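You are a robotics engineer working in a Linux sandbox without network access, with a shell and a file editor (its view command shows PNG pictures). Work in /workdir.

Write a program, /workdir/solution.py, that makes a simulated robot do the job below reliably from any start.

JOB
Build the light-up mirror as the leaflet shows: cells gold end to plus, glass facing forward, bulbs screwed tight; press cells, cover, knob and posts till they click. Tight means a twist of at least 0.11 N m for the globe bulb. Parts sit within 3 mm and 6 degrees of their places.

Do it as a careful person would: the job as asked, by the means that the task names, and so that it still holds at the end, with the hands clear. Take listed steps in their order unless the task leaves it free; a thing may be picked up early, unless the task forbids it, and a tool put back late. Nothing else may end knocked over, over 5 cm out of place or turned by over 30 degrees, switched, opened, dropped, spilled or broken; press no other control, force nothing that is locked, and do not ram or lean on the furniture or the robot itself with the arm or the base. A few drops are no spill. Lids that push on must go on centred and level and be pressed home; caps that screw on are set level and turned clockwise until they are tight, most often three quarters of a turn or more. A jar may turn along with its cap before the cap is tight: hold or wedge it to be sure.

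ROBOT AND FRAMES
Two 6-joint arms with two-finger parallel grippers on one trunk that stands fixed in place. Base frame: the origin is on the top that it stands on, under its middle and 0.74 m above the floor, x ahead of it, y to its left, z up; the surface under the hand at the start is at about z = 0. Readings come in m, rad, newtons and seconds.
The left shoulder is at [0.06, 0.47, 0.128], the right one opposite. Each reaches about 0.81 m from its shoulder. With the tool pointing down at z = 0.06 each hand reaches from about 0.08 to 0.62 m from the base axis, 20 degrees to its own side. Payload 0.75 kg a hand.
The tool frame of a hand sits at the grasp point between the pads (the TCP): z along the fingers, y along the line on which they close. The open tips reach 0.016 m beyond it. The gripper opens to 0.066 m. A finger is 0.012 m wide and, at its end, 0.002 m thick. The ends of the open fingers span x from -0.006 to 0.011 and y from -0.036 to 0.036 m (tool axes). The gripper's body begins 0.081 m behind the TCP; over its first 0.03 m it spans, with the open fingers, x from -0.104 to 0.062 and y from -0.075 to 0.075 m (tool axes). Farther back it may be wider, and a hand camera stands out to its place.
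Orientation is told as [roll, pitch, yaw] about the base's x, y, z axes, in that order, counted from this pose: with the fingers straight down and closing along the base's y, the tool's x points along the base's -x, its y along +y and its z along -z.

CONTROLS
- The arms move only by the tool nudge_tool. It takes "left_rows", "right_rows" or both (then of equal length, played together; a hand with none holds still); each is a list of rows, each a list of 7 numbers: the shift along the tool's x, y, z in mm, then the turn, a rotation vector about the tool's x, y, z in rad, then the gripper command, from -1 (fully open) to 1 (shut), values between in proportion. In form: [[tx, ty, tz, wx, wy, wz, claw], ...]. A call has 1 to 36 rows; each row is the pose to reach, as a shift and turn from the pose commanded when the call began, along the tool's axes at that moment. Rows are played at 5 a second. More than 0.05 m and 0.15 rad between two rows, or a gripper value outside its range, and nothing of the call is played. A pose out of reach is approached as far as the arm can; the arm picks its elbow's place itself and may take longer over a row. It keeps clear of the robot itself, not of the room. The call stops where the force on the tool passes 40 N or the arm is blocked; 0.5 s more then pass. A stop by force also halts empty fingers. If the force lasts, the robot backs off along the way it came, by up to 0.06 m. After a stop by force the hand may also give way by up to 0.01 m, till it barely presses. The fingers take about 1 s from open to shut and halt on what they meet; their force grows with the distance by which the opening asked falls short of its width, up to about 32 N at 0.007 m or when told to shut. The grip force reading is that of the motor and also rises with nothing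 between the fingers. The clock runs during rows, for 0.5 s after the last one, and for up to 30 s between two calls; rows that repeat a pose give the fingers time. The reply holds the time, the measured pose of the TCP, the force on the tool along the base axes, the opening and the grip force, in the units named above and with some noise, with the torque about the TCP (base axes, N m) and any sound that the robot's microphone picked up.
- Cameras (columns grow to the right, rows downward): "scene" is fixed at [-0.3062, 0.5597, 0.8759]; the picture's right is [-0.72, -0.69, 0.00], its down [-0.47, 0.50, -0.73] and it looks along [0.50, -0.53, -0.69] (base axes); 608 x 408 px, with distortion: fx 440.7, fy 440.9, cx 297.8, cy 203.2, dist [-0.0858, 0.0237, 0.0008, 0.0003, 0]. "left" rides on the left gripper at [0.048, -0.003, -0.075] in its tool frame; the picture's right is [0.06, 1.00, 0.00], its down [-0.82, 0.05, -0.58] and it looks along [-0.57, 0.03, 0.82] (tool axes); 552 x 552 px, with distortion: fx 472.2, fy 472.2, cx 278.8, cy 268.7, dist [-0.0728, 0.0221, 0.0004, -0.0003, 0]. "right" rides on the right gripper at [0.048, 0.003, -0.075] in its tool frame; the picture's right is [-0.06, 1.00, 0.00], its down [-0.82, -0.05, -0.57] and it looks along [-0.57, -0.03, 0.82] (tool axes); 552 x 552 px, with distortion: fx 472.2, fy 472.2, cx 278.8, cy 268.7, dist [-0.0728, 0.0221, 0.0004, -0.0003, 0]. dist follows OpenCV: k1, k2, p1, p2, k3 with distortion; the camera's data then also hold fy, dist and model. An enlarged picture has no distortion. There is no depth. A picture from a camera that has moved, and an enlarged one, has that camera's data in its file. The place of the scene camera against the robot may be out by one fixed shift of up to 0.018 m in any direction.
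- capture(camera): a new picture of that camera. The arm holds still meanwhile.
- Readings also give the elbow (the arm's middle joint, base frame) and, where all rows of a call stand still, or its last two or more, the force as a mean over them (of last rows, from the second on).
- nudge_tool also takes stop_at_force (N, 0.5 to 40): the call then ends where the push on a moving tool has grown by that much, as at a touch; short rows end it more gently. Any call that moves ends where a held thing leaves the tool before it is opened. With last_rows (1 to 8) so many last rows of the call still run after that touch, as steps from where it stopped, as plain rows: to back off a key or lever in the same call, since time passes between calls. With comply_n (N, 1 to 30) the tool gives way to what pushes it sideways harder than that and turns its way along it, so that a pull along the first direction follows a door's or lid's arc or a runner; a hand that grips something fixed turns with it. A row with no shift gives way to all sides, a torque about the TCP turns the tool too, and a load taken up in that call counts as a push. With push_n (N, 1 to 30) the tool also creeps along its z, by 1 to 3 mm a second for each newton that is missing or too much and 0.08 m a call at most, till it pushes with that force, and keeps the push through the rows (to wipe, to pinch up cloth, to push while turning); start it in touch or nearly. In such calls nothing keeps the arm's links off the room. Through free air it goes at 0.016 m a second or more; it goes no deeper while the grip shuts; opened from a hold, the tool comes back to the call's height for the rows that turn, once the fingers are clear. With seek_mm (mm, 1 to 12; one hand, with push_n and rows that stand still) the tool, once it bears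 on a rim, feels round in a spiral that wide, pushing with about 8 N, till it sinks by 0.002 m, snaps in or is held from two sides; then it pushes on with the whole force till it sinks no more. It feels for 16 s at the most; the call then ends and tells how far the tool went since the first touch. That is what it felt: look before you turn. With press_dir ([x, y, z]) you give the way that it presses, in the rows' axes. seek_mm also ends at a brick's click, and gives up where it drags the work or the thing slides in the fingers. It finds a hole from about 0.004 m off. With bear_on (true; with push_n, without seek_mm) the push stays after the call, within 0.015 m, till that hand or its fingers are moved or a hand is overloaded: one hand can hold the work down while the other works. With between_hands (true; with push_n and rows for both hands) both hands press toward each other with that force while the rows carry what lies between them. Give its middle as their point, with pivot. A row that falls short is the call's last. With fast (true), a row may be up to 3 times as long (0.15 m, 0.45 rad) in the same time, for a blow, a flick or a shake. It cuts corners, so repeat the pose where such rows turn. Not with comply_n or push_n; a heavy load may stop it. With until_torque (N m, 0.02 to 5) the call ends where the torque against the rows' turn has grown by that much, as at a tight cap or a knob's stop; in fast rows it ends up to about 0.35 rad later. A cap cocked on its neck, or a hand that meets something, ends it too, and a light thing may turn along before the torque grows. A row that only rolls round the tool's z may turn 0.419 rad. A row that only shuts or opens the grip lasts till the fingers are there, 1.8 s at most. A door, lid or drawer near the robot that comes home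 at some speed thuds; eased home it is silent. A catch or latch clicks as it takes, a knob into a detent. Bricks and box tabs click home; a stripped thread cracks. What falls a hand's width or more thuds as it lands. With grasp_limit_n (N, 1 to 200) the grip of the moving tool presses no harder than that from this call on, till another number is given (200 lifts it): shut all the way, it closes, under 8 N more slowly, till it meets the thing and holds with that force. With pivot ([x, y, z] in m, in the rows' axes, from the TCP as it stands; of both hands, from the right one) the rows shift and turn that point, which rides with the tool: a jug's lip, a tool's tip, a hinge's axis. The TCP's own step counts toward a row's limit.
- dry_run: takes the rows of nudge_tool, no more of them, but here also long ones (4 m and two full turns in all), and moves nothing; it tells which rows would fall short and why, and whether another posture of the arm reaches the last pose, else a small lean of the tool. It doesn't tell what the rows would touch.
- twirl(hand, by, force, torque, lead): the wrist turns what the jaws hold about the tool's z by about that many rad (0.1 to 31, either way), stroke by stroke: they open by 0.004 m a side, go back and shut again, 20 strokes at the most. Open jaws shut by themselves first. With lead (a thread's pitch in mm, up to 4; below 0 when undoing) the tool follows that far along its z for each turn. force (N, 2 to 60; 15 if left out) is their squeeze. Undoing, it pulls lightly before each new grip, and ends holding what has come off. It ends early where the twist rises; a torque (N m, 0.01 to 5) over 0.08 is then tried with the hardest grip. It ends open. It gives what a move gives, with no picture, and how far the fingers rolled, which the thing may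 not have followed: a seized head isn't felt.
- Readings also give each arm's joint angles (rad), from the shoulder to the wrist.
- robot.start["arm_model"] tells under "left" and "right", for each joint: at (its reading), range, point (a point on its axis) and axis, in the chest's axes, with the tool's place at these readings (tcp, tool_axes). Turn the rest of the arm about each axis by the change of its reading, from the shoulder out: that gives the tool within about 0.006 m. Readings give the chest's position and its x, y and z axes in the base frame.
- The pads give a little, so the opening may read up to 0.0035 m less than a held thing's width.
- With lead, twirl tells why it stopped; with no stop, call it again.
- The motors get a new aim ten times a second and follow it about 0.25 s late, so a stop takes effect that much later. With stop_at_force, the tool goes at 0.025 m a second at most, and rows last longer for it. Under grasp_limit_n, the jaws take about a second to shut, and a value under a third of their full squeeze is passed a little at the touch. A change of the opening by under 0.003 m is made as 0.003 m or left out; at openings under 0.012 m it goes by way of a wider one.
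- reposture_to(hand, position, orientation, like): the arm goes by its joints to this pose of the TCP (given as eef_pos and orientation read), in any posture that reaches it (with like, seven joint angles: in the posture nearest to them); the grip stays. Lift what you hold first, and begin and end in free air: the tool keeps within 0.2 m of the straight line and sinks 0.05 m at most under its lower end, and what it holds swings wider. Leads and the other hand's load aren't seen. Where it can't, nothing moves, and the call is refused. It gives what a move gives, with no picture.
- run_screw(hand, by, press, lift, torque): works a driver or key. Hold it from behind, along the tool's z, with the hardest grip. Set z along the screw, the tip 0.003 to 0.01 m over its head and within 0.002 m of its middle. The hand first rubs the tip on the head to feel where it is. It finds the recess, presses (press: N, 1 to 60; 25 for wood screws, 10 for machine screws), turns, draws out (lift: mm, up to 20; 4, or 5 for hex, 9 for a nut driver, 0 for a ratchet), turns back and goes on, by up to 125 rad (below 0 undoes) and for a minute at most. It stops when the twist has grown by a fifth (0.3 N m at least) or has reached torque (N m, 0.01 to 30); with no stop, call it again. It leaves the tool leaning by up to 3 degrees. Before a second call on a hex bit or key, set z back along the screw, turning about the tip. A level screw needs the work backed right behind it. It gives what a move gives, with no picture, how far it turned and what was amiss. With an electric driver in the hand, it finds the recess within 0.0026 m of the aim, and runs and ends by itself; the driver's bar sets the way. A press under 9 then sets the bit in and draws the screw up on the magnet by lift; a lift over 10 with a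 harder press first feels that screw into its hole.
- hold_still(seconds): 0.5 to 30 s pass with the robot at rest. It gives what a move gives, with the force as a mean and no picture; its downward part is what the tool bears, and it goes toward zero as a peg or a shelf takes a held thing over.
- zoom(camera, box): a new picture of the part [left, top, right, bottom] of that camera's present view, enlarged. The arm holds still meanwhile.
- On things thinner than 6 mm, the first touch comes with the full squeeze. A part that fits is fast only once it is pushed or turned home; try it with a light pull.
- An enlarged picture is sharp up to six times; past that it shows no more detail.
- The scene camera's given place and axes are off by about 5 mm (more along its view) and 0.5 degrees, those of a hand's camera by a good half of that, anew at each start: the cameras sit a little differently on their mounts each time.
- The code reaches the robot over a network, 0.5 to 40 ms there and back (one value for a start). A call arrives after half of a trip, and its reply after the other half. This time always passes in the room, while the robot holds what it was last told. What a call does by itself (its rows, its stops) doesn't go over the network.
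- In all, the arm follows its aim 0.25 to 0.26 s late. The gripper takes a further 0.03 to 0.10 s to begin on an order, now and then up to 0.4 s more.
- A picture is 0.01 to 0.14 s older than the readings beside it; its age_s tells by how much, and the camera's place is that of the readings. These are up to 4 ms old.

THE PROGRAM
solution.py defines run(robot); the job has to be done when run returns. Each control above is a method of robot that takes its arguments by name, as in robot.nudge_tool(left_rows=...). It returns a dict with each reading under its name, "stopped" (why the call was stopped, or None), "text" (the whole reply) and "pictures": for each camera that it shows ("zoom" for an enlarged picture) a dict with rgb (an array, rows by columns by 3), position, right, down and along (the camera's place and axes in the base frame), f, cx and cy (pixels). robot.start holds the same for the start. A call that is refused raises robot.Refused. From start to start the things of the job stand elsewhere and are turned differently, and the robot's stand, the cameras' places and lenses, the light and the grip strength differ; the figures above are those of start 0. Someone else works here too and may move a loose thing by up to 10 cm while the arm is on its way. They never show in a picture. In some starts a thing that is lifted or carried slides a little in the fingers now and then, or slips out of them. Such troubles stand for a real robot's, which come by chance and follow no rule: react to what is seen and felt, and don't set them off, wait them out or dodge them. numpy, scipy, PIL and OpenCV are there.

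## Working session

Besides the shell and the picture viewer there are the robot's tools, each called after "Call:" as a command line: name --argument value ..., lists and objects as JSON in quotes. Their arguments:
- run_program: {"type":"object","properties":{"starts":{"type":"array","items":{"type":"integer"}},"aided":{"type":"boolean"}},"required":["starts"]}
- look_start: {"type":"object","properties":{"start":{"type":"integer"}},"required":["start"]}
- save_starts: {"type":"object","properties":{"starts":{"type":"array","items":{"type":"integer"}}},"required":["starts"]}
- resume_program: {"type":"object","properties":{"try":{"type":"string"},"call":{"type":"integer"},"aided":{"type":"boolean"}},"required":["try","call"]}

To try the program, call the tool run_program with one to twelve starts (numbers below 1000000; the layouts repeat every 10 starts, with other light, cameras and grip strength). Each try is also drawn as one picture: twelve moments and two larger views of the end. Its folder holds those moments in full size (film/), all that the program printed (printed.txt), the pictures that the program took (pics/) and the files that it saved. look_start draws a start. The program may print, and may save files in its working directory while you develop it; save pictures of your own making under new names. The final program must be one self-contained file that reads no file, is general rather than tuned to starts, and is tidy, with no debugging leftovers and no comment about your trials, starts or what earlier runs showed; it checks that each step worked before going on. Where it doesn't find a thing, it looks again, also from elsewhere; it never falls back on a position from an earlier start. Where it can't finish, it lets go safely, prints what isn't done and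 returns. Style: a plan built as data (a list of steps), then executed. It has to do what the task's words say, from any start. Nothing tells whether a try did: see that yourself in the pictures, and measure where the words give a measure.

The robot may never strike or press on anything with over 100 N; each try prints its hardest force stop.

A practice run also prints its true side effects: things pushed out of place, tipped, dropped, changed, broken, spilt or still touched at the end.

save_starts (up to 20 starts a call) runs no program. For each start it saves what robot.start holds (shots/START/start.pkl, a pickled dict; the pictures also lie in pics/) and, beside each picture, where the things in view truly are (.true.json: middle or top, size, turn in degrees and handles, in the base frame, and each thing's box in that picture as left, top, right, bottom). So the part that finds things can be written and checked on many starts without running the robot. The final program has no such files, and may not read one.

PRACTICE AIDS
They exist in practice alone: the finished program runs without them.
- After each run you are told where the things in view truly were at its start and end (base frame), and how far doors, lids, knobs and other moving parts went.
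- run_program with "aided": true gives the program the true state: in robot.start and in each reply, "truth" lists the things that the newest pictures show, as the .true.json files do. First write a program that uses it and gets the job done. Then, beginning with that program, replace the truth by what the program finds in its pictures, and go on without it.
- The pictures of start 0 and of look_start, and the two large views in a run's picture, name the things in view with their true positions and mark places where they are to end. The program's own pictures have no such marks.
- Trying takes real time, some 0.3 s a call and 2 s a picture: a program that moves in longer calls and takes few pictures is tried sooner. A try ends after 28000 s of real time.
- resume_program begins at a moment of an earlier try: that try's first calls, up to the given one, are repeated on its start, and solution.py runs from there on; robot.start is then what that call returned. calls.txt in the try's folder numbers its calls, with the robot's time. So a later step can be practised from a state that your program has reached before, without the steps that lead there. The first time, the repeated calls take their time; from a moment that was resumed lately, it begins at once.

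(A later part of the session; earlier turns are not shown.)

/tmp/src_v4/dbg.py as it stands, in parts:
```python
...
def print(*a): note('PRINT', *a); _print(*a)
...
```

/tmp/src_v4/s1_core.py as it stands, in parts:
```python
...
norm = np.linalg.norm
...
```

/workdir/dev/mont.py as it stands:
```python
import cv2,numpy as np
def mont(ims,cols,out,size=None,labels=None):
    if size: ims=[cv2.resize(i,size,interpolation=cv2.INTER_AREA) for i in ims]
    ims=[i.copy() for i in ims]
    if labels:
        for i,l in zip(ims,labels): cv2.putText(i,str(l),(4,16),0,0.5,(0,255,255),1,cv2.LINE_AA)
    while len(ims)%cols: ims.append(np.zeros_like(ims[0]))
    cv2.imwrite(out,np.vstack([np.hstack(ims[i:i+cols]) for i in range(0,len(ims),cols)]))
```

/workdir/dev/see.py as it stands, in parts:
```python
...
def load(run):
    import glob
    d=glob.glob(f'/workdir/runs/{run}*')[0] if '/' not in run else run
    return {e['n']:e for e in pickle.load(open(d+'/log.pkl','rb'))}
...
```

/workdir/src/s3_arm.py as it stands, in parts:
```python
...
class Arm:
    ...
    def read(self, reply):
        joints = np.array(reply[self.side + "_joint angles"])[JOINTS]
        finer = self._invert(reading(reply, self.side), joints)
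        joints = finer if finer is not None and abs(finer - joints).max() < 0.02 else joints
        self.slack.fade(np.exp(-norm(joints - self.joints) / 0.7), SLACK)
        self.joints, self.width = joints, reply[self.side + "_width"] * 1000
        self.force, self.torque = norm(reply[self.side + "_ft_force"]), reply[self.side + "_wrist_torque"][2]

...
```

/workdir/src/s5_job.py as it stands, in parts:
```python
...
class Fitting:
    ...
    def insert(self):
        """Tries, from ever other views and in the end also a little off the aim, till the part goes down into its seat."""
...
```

```bash
cd /workdir && cat dev/see.py && cat > dev/drops.py <<'EOF'
"""drops.py RUN.. : truth against belief after each induced drop"""
import sys,pickle,glob,re,numpy as np
NM=dict(cell='blue cell',cover='battery cover',knob='dimmer knob',post='grooved post',rail='bulb rail',bulb='globe bulb',magnifier='round magn',mirror='mirror panel')
IDX={0:3,1:4,2:5,3:6,4:11,5:12,6:13,7:14,8:7,10:8,12:9,14:10,16:15}
for r in sys.argv[1:]:
  for d in sorted(glob.glob(f'runs/{r}*')):
    L=open(d+'/dbg.txt').read().split('\n'); log={e['n']:e for e in pickle.load(open(d+'/log.pkl','rb'))}
    for i,l in enumerate(L):
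        if not l.startswith('DROP'): continue
        k,name=int(l.split()[1]),l.split()[2]; ns=[]; out='ok'; seen=0
        for m in L[i+1:]:
            if m.startswith('==') and int(m.split()[1])!=k: break
            if m.startswith('PRINT'): seen+=1; out='LOST' if 'LOST' in m else out
            if (q:=re.match(r'  #(\d+)',m)) and seen==1: ns.append(int(q.group(1)))
            if m.startswith('grasp') and seen==1: seen+=1
        e=log[ns[-1]]; nm,P,_,par=e['things'][IDX[k]]
        mid=dict(cell=0,cover=11,knob=8,post=77,rail=15,bulb=28,magnifier=49,mirror=60)[name]; c=P[:3,3]+P[:3,2]*mid
        T=[t for n in ns[::-1] for t in log[n]['truth'] or [] if NM[name] in t['name']]
        t=min(T,key=lambda t:np.linalg.norm(np.array(t['centre'])*1000-c),default=None)
        print(d[-2:],k,name,f'#{ns[0]}-{ns[-1]}',out,'belief',c.round().astype(int),'tilt %.0f'%np.degrees(np.arccos(P[2,2].clip(-1,1))),par,'| truth',t and ((np.array(t['centre'])*1000).round().astype(int).tolist(),t['yaw'],t['tilt'],t['foot_top_z']))
EOF
python dev/drops.py 028; grep -h -B3 "^tight" runs/028_start5[2-7]/dbg.txt | cut -c1-100 | head -24
```

```text
import sys, pickle, cv2, numpy as np
sys.path.insert(0,'/workdir/dev')
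from mont import mont
def load(run):
    import glob
    d=glob.glob(f'/workdir/runs/{run}*')[0] if '/' not in run else run
    return {e['n']:e for e in pickle.load(open(d+'/log.pkl','rb'))}
def img(e,raw=False):
    if raw:
        im=cv2.imdecode(e['raw'],1)[...,::-1]
        return im.copy() if e['cam']=='scene' else im[::-1,::-1].copy()
    return cv2.imdecode(e['over'],1)
if __name__=='__main__':
    L=load(sys.argv[1]); ims=[];labs=[]
    cols=int(sys.argv[2]); size=int(sys.argv[3])
    for a in sys.argv[4:]:
        raw=a.endswith('r'); n=int(a.rstrip('r'))
        im=img(L[n],raw); h,w=im.shape[:2]; s=size/max(h,w)
        im=cv2.resize(im,None,fx=s,fy=s,interpolation=cv2.INTER_AREA if s<1 else cv2.INTER_CUBIC)
        o=np.zeros((size,size,3),np.uint8); o[:im.shape[0],:im.shape[1]]=im[:size,:size]
        cv2.putText(o,a,(4,16),0,0.55,(0,255,255),2); ims.append(o)
    while len(ims)%cols: ims.append(np.zeros_like(ims[0]))
    cv2.imwrite('/workdir/m1.png',np.vstack([np.hstack(ims[i:i+cols]) for i in range(0,len(ims),cols)]))
50 1 cell #33-36 ok belief [ 130 -152   30] tilt 1 bulb tray | truth ([130, -151, 35], -92.0, 14, [0.02, 0.05])
50 2 cover #52-59 LOST belief [ 79 -97  30] tilt 8 bulb tray | truth ([78, -96, 25], -85.0, 28, [-0.002, 0.052])
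50 4 post #84-93 LOST belief [332  37  35] tilt 89 frame tray | truth ([323, 200, 10], -20.0, 90, [0.0, 0.02])
50 16 magnifier #124-130 LOST belief [178 249  28] tilt 90 frame tray | truth ([180, 251, 28], 64.0, 90, [0.024, 0.032])
51 0 cell #19-22 ok belief [ 113 -136   31] tilt 0 bulb tray | truth ([103, -133, 9], 114.0, 93, [0.0, 0.018])
51 3 knob #63-72 LOST belief [  98 -239   35] tilt 89 bulb tray | truth ([94, -238, 31], -92.0, 0, [0.022, 0.039])
51 7 rail #137-145 LOST belief [231  10  45] tilt 4 plinth | truth ([273, 23, 107], 7.0, 93, [-0.002, 0.216])
51 16 magnifier #209-215 LOST belief [ 174 -136   28] tilt 91 bulb tray | truth ([172, -137, 32], 168.0, 97, [0.021, 0.042])
52 0 cell #21-23 LOST belief [154 -21  38] tilt 1 plinth | truth ([159, -24, 39], -90.0, 11, [0.029, 0.05])
52 3 knob #63-72 LOST belief [ 108 -214   35] tilt 91 bulb tray | truth ([112, -218, 31], -90.0, 0, [0.022, 0.039])
52 10 bulb #167-178 LOST belief [ 290 -240   35] tilt 74 bulb tray | truth ([284, -235, 35], -91.0, 0, [0.006, 0.063])
52 14 bulb #209-216 ok belief [ 224 -292   35] tilt 74 bulb tray | truth ([224, -295, 35], -108.0, 75, [0.006, 0.065])
53 1 cell #36-39 ok belief [ 156 -250   30] tilt 0 bulb tray | truth ([158, -249, 31], -97.0, 159, [0.019, 0.043])
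53 2 cover #55-58 ok belief [  87 -205   32] tilt 0 bulb tray | truth ([88, -204, 33], -95.0, 0, [0.022, 0.044])
53 8 bulb #150-157 ok belief [ 290 -215   35] tilt 74 bulb tray | truth ([280, -227, 35], -96.0, 0, [0.006, 0.063])
54 0 cell #25-28 LOST belief [159 -36  33] tilt 1 frame tray | truth ([159, -30, 39], -91.0, 4, [0.03, 0.049])
54 3 knob #70-79 LOST belief [  29 -131   35] tilt 91 bulb tray | truth ([17, -129, 9], -111.0, 180, [0.0, 0.017])
54 12 bulb #191-193 LOST belief [359  57  43] tilt 74 plinth | truth ([221, 92, 194], -86.0, 0, [0.165, 0.222])
54 16 magnifier #218-231 LOST belief [ 147 -156   26] tilt 89 bulb tray | truth ([118, -169, 27], -21.0, 118, [-0.004, 0.057])
55 1 cell #35-38 LOST belief [131  65  32] tilt 1 frame tray | truth ([135, 62, 22], -94.0, 71, [0.009, 0.036])
55 3 knob #56-65 LOST belief [ 105 -260   35] tilt 90 bulb tray | truth ([107, -260, 40], -87.0, 0, [0.031, 0.048])
55 10 bulb #155-157 LOST belief [160  44  43] tilt 75 plinth | truth ([144, 43, 40], 34.0, 105, [0.016, 0.063])
55 16 magnifier #189-214 LOST belief [  82 -269   26] tilt 91 bulb tray | truth ([248, 165, 4], -99.0, 90, [0.0, 0.008])
56 1 cell #33-36 ok belief [110 -92  31] tilt 1 bulb tray | truth ([111, -96, 39], -89.0, 12, [0.028, 0.05])
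56 2 cover #52-52 ok belief [150  63  61] tilt 1 table | truth ([150, 51, 39], -90.0, 4, [0.025, 0.053])
56 14 bulb #207-210 ok belief [ 275 -243   35] tilt 74 bulb tray | truth ([271, -251, 35], -121.0, 74, [0.007, 0.063])
56 16 magnifier #227-242 LOST belief [ 216 -165   26] tilt 88 bulb tray | truth ([195, -197, 28], 13.0, 87, [0.018, 0.038])
57 0 cell #19-22 ok belief [ 160 -192   31] tilt 0 bulb tray | truth ([160, -192, 32], -122.0, 145, [0.018, 0.046])
57 2 cover #51-53 ok belief [125 -12  42] tilt 5 plinth | truth ([127, -14, 45], -79.0, 9, [0.027, 0.062])
57 10 bulb #158-161 LOST belief [43 -4 35] tilt 74 bulb tray | truth ([173, -102, 43], -87.0, 74, [0.019, 0.067])
57 14 bulb #190-193 ok belief [ 275 -315   35] tilt 74 bulb tray | truth ([269, -309, 35], -85.0, 0, [0.006, 0.063])
twist -0.77 0.15
twist -0.77 0.16
twist -0.77 0.32
tight True j6 -0.77 T 0.0 w 31.3 [-0.2   1.19 -5.28]
--
twist -0.68 0.25
twist -0.69 0.22
twist -0.7 0.26
tight True j6 -0.70 T 0.01 w 31.3 [-0.45  1.28 -5.33]
--
twist -0.68 0.04
twist -0.68 0.15
twist -0.69 0.27
tight True j6 -0.68 T -0.02 w 31.2 [-0.41  1.17 -5.22]
--
twist -0.59 0.24
twist -0.6 0.22
twist -0.61 0.28
tight True j6 -0.60 T -0.06 w 31.1 [-0.79  1.58 -5.59]
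--
twist -0.65 0.25
twist -0.66 0.23
twist -0.66 0.3
tight True j6 -0.66 T 0.05 w 31.0 [ 0.22  1.55 -5.27]
```

```bash
cd /workdir && awk '/^DROP 3/{f=1} /^== 4/{f=0} f' runs/028_start51/dbg.txt | grep -v 'steady\|^  File\|^    [ a-zA-Z~^]\|^Traceback\|^$' | cut -c1-170 | head -42; awk '/^== 9/{f=1} /^== 10/{f=0} f' runs/028_start54/dbg.txt | grep "twist\|stroke" | tail -16 | cut -c1-60 | tr '\n' ';'
```

```text
DROP 3 knob [ 114.3 -156.1   84.6   -1.     0.2   -1.3]
<run_path>.Trouble: the right arm was stopped
PRINT knob: the right arm was stopped
== 3 knob press call 268 495.6
  #63 r  plinth:928/0.92/0.87 bulb t:629/1.00/0.98 frame :48/0.94/1.00 cover:224/0.99/1.00 knob:261/0.32/0.03! bulb:134/1.00/1.00 bulb:20/0.73/1.00! bulb:49/1.00/1.00
  #64 r acquire knob 0.00 1s knob:209/0.14/0.00!
  #65 r acquire knob 0.82 1s knob:234/0.88/0.89
  #66 r acquire knob 0.83 2s knob:229/0.88/0.91
  #67 r acquire knob 0.00 1s knob:150/0.14/0.00!
  #68 r acquire knob 0.78 2s knob:175/0.85/0.87
  #69 r acquire knob 0.87 3s knob:171/0.93/0.88
  #70 r acquire knob 0.69 3s knob:68/0.69/1.00
  #71 r acquire knob 0.53 4s knob:185/0.54/0.96
  #72 r acquire knob 0.54 3s knob:183/0.54/0.98
rearrange 6 bulb tray [ 114.2 -301.8   34.8   86.9   27.6   27.6]
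grasp right 46/45 6.95 44 [ -0.    3.8  -3.3  35.2 -35.2  84.9] [-30.  -30.   30.5   0.    0.    0. ]
  #73 r  plinth:1342/0.82/0.98 bulb t:543/0.99/1.00 frame :174/0.80/0.99 cover:410/0.91/1.00 knob:240/0.96/1.00 bulb:44/1.00/1.00 post:404/0.84/1.00 post:290/0.83/1.00 mi
  #74 r  plinth:774/0.65/0.87 bulb t:374/1.00/1.00 frame :110/0.96/0.74 cover:319/0.88/1.00 knob:717/0.78/1.00 post:394/0.80/1.00 mirror:107/0.83/1.00 rail:496/0.92/0.94 
fetch miss [ 0.19  0.43 -0.87]
at grasp [1.24 2.19 2.63]
  #75 r  plinth:273/0.82/0.83 bulb t:212/1.00/0.98 frame :82/0.90/0.93 cover:99/0.85/1.00 knob:557/0.73/0.84 post:394/0.73/1.00 rail:280/0.93/0.91
held 24.8 [-0.1 -3.   0.4  1.4 -0.1  0.6]
  #76 r  bulb t:314/1.00/1.00 knob:553/0.72/0.70 bulb:137/0.94/1.00
held 24.8 [-0.  -3.1  0.5  2.  -0.2  0.5]
  #77 s  bulb t:725/0.98/1.00 knob:112/0.58/0.80
  #78 l  bulb t:472/1.00/1.00 knob:57/0.96/1.00 bulb:85/0.96/1.00
held 24.8 [-0.  -2.1  0.5  2.  -0.3  0.5]
  #79 l  bulb t:536/1.00/1.00 knob:138/0.96/1.00
  #80 l  bulb t:432/0.95/1.00 knob:43/0.91/1.00 bulb:157/1.00/1.00 bulb:99/0.97/1.00
held 24.8 [-0.1 -1.9  0.   2.  -0.2  0.5]
  #81 l  bulb t:519/1.00/1.00 knob:109/1.00/1.00
  #82 l  bulb t:165/1.00/0.98 knob:81/1.00/1.00
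hover [-0.17 -0.26 12.74]
  down [-0.4  -0.34  7.02] -0.04 []
  down [-0.54  0.17  0.68] -0.58 []
  #83 l  bulb t:258/0.92/0.94 knob:33/1.00/1.00! bulb:158/0.98/1.00 bulb:100/0.97/1.00
held 24.8 [-0.  -2.1 -0.   2.1 -0.2  0.5]
lowered [-0.74  0.08  0.69]
  #84 r  bulb t:477/1.00/0.98 knob:472/0.70/0.89 bulb:154/0.94/1.00
  #85 r  plinth:712/0.91/0.99 bulb t:1322/1.00/0.98 knob:206/0.72/0.89 bulb:94/0.98/1.00 bulb:76/1.00/1.00
grasp right 66/25 7.03 44 [  -0.     5.6   17.2  113.4 -113.4   25.1] [-30.  -30.   30.5   0.    0.    0. ]
  #86 r  plinth:173/0.56/0.76 bulb t:373/1.00/0.97 frame :82/0.98/0.96 cover:100/0.98/1.00 knob:71/1.00/1.00 post:55/0.95/1.00 mirror:21/1.00/1.00! rail:246/0.83/0.98
stroke j6 -1.49 T 0.05 w 30.7 [-1.06  0.29 -0.8 ];stroke j6 -1.49 T 0.05 w 31.5 [-1.46  0.29 -1.32];stroke j6 -1.49 T 0.01 w 31.5 [-1.66 -0.11 -1.73];stroke j6 -1.49 T 0.03 w 31.5 [-1.65  0.69 -2.52];stroke j6 -1.49 T 0.07 w 31.5 [-1.55  0.99 -3.02];stroke j6 -1.48 T 0.03 w 31.5 [-2.25  0.59 -3.93];stroke j6 -0.66 T -0.09 w 31.5 [-0.55  1.28 -5.03];twist -0.66 -0.01;twist -0.66 0.1;twist -0.67 0.12;twist -0.67 0.22;twist -0.68 0.25;twist -0.69 0.22;twist -0.7 0.26;
```

```bash
cd /workdir && awk '/^DROP 3/{f=1} /^== 4/{f=0} f' runs/028_start51/dbg.txt | grep '  !\|^grasp\|^rearr' | cut -c1-220; python dev/see.py 028_start51 3 400 63r 66 69 74 75 85
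```

```text
rearrange 6 bulb tray [ 114.2 -301.8   34.8   86.9   27.6   27.6]
grasp right 46/45 6.95 44 [ -0.    3.8  -3.3  35.2 -35.2  84.9] [-30.  -30.   30.5   0.    0.    0. ]
grasp right 66/25 7.03 44 [  -0.     5.6   17.2  113.4 -113.4   25.1] [-30.  -30.   30.5   0.    0.    0. ]
   ! 338 nudge_tool {'right hand out of reach, approached as far as the arm can': "row 3 (row 3: the arm would meet the robot's body; short by 0.003 m and 0.0 rad)"}
grasp right 66/25 7.09 44 [   0.     5.6   17.2  113.4 -113.4   25.1] [-30.  -30.   30.5   0.    0.    0. ]
   ! 352 nudge_tool {'right hand out of reach, approached as far as the arm can': "row 3 (row 3: the arm would meet the robot's body; short by 0.005 m and 0.017 rad)"}
rearrange 8 bulb tray [  88.3 -278.9   22.     0.     0.     0.5]
grasp right 56/35 6.99 44 [  -0.     6.6   16.1  107.3 -107.3   33.8] [-30.  -30.   30.5   0.    0.    0. ]
   ! 366 nudge_tool {'right hand out of reach, approached as far as the arm can': "row 10 (row 10: the arm would meet the robot's body; short by 0.003 m and 0.0 rad)"}
```

View /workdir/m1.png

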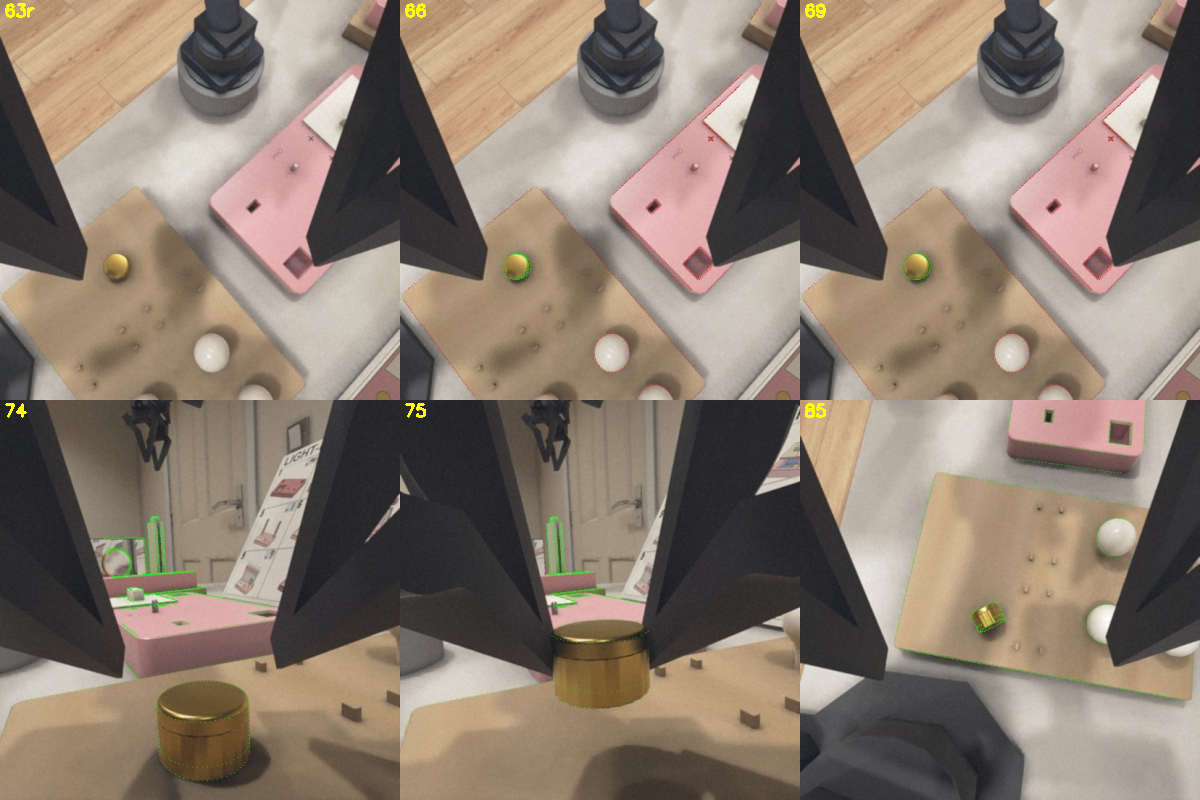

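```bash
cd /workdir && export OMP_NUM_THREADS=1 OPENBLAS_NUM_THREADS=1
sed -n 1,30p dev/t_scene.py | cut -c1-200; cat dev/resume.py; python dev/see.py 028_start57 3 400 158r 190r 194r; python - <<'EOF'
import pickle
L=pickle.load(open('/workdir/runs/028_start57/log.pkl','rb'))
for e in L:
    if 158<=e['n']<=166 or 190<=e['n']<=197: print(e['n'],e['cam'],e['what'],e['text'][-70:])
EOF
```

```text
import sys,glob,json
exec(''.join(open(f).read() for f in sorted(glob.glob('src/s[0-9]_*.py'))+['src/dbg.py']))
sys.path.insert(0,'dev');from mont import mont
def undist(p):
    K=np.array([[p['f'],0,p['cx']],[0,p['fy'],p['cy']],[0,0,1]]);K2=K.copy();K2[1,1]=p['f']
    m=cv2.initUndistortRectifyMap(K,np.array(p['dist'],float),None,K2,p['rgb'].shape[1::-1],cv2.CV_32FC1);return {**p,'rgb':cv2.remap(p['rgb'],*m,cv2.INTER_CUBIC)}
class Fake:
    n=0
    def __init__(s,n): s.start=pickle.load(open(f'shots/{n}/start.pkl','rb'))
    def zoom(s,camera,box):
        p=undist(s.start['pictures'][camera]);l,t,r,b=box;k=p['rgb'].shape[1]/(r-l)
        rgb=cv2.resize(p['rgb'][t:b,l:r],None,fx=k,fy=k,interpolation=cv2.INTER_CUBIC)
        return {'pictures':{'zoom':dict(rgb=rgb,f=p['f']*k,cx=(p['cx']-l+.5)*k-.5,cy=(p['cy']-t+.5)*k-.5)}}
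if __name__=='__main__':
  ims=[]
  for n in map(int,sys.argv[1:]):
    c=Cell(Fake(n));lay_out(c);H=c.holders;c.survey();print(n,[show(h.pose)[[0,1,5]] for h in H])
    ims.append(cv2.imdecode(DBG['log'][-1]['over'],1))
  mont(ims,3,'m1.png',(608,408))
"""python dev/resume.py RUN K [extra files] : builds a solution.py that goes on from step K of that run"""
import sys,pickle,glob,base64,zlib,subprocess
d=glob.glob(f'/workdir/runs/{sys.argv[1]}*')[0]; k=int(sys.argv[2])
S=pickle.load(open(d+'/states.pkl','rb'))[k]; S['k']=k
open('/tmp/state.py','w').write('import base64, zlib\nSTATE = pickle.loads(zlib.decompress(base64.b64decode(%r)))\n'%base64.b64encode(zlib.compress(pickle.dumps(S))))
subprocess.run(['sh','/workdir/build.sh','src/dbg.py','/tmp/state.py']+sys.argv[3:]); print(d.split('/')[-1],'call',S['call'])
158 right  0.18/0.23! post:249/0.95/1.00 rail:1061/0.88/0.99 magnif:295/0.92/0.85
159 right acquire bulb 0.58 2s bulb:102/0.58/1.00
160 right acquire bulb 0.55 2s bulb:108/0.55/1.00
161 right acquire bulb 0.59 2s bulb:98/0.59/1.00
162 left  22/0.78/0.60 bulb:164/0.35/0.21! bulb:11/1.00/1.00! post:159/0.71/1.00
163 left acquire bulb 0.63 2s bulb:64/0.63/1.00
164 left acquire bulb 0.58 3s bulb:92/0.58/1.00
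165 right  22/0.07/1.00! bulb:166/1.00/1.00 post:504/0.86/1.00 rail:916/0.86/1.00
166 right acquire bulb 0.00 2s bulb:98/0.10/1.00!
190 right  /1.00/1.00 bulb t:503/1.00/0.99 bulb:96/0.06/1.00! bulb:171/0.16/0.66!
191 right acquire bulb 0.43 4s bulb:89/0.43/1.00
192 right acquire bulb 0.64 4s bulb:159/0.79/0.69
193 right acquire bulb 0.66 2s bulb:155/0.77/0.75
194 right  bulb t:463/1.00/1.00 bulb:32/0.40/1.00! bulb:349/0.46/0.63
195 right  bulb t:283/1.00/0.98 bulb:428/0.45/0.58
196 right  bulb t:58/1.00/1.00 bulb:501/0.54/0.59
197 right  480/0.85/1.00 bulb:508/0.65/1.00 post:221/0.82/1.00 rail:983/0.88/1.00
```

View /workdir/m1.png

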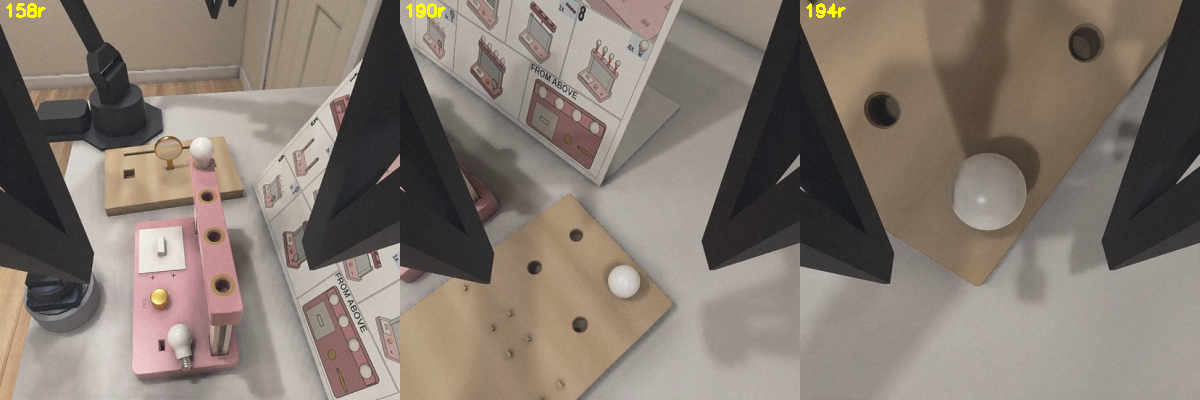

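```bash
cd /workdir && export OMP_NUM_THREADS=1 OPENBLAS_NUM_THREADS=1 && python - <<'EOF'
import pickle,numpy as np
L=pickle.load(open('/workdir/runs/028_start55/log.pkl','rb'))
for e in L:
    if e['tag'].startswith('16') and e['n']<200: print(e['n'],e['cam'],e['what'],e['text'][-40:])
L=pickle.load(open('/workdir/runs/028_start54/log.pkl','rb'))
for e in L:
    if e['tag'].startswith('3k') and e['n']<90: print(e['n'],e['cam'],e['what'],[w for w in e['text'].split() if 'knob' in w])
EOF
```

```text
186 left   post:478/0.89/1.00 magnif:393/0.90/0.98
187 left  rame :430/1.00/1.00 magnif:564/0.87/0.99
188 left  5 post:95/0.49/1.00 magnif:890/0.91/0.62
189 scene  rail:141/0.97/1.00 magnif:362/0.22/1.00!
190 scene acquire magnifier 0.00 5s 
191 scene acquire magnifier 0.00 3s 
192 scene acquire magnifier 0.00 4s 
193 scene acquire magnifier 0.00 3s 
194 right  0! post:454/0.92/1.00 rail:191/0.86/1.00
195 right acquire magnifier 0.00 3s magnif:476/0.04/0.00!
196 right acquire magnifier 0.00 4s magnif:696/0.07/0.07!
197 right acquire magnifier 0.00 3s magnif:669/0.06/0.04!
198 right acquire magnifier 0.00 3s magnif:402/0.03/0.00!
199 right acquire magnifier 0.00 5s magnif:501/0.18/0.05!
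67 right  ['knob:566/0.91/0.81']
68 right  ['knob:648/0.83/0.85']
69 right  ['knob:641/0.85/0.78']
70 right  ['knob:264/0.35/0.09!']
71 right acquire knob 0.73 2s ['knob:209/0.83/0.79']
72 right acquire knob 0.30 5s ['knob:228/0.45/0.46']
73 right acquire knob 0.44 3s ['knob:222/0.57/0.61']
74 right acquire knob 0.77 3s ['knob:172/0.90/0.76']
75 right acquire knob 0.33 2s ['knob:190/0.47/0.50']
76 right acquire knob 0.50 1s ['knob:185/0.68/0.56']
77 right acquire knob 0.43 1s ['knob:177/0.45/0.94']
78 right acquire knob 0.43 2s ['knob:180/0.49/0.79']
79 right acquire knob 0.48 2s ['knob:179/0.53/0.86']
80 right  ['knob:178/1.00/1.00']
81 right  ['knob:690/0.99/0.79']
82 right  ['knob:684/1.00/0.79']
83 right  ['knob:485/0.98/0.66']
84 right  ['knob:484/0.97/0.63']
85 scene  ['knob:120/0.71/0.68']
86 left  ['knob:104/0.98/0.42']
87 left  ['knob:247/0.98/0.40']
88 left  ['knob:83/0.91/0.34']
89 left  ['knob:205/1.00/0.25']
```

```bash
cd /workdir && python - <<'EOF'
import sys; sys.path.insert(0,'dev')
from see import *
ims=[]
A=load('028_start54'); B=load('028_start50'); C=load('028_start56')
def crop(e,idx,mid,size):
    im=cv2.imdecode(e['raw'],1)[...,::-1]; P=e['things'][idx][1]; p=np.linalg.inv(e['pose'])@P@np.r_[0,0,mid,1]; u=p[:2]/p[2]*e['f']+e['c']; h=size*e['f']/p[2]/2
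    M=np.array([[150/h,0,150-u[0]*150/h],[0,150/h,150-u[1]*150/h]]); return cv2.warpAffine(np.ascontiguousarray(im),M,(300,300),flags=cv2.INTER_CUBIC)[::-1,::-1]
ims+=[crop(A[n],6,8,50) for n in (81,87)]
D=load('027_start58'); ims+=[crop(D[n],15,60,100) for n in (191,203,205,206)]
D=load('028_start57'); ims+=[crop(D[n],7,28,80) for n in D if D[n]['tag'].startswith('8b') and D[n]['cam']=='left'][:2]
cv2.imwrite('m1.png',np.vstack([np.hstack(ims[:4]),np.hstack(ims[4:8])]))
EOF
```

```text
(no output)
```

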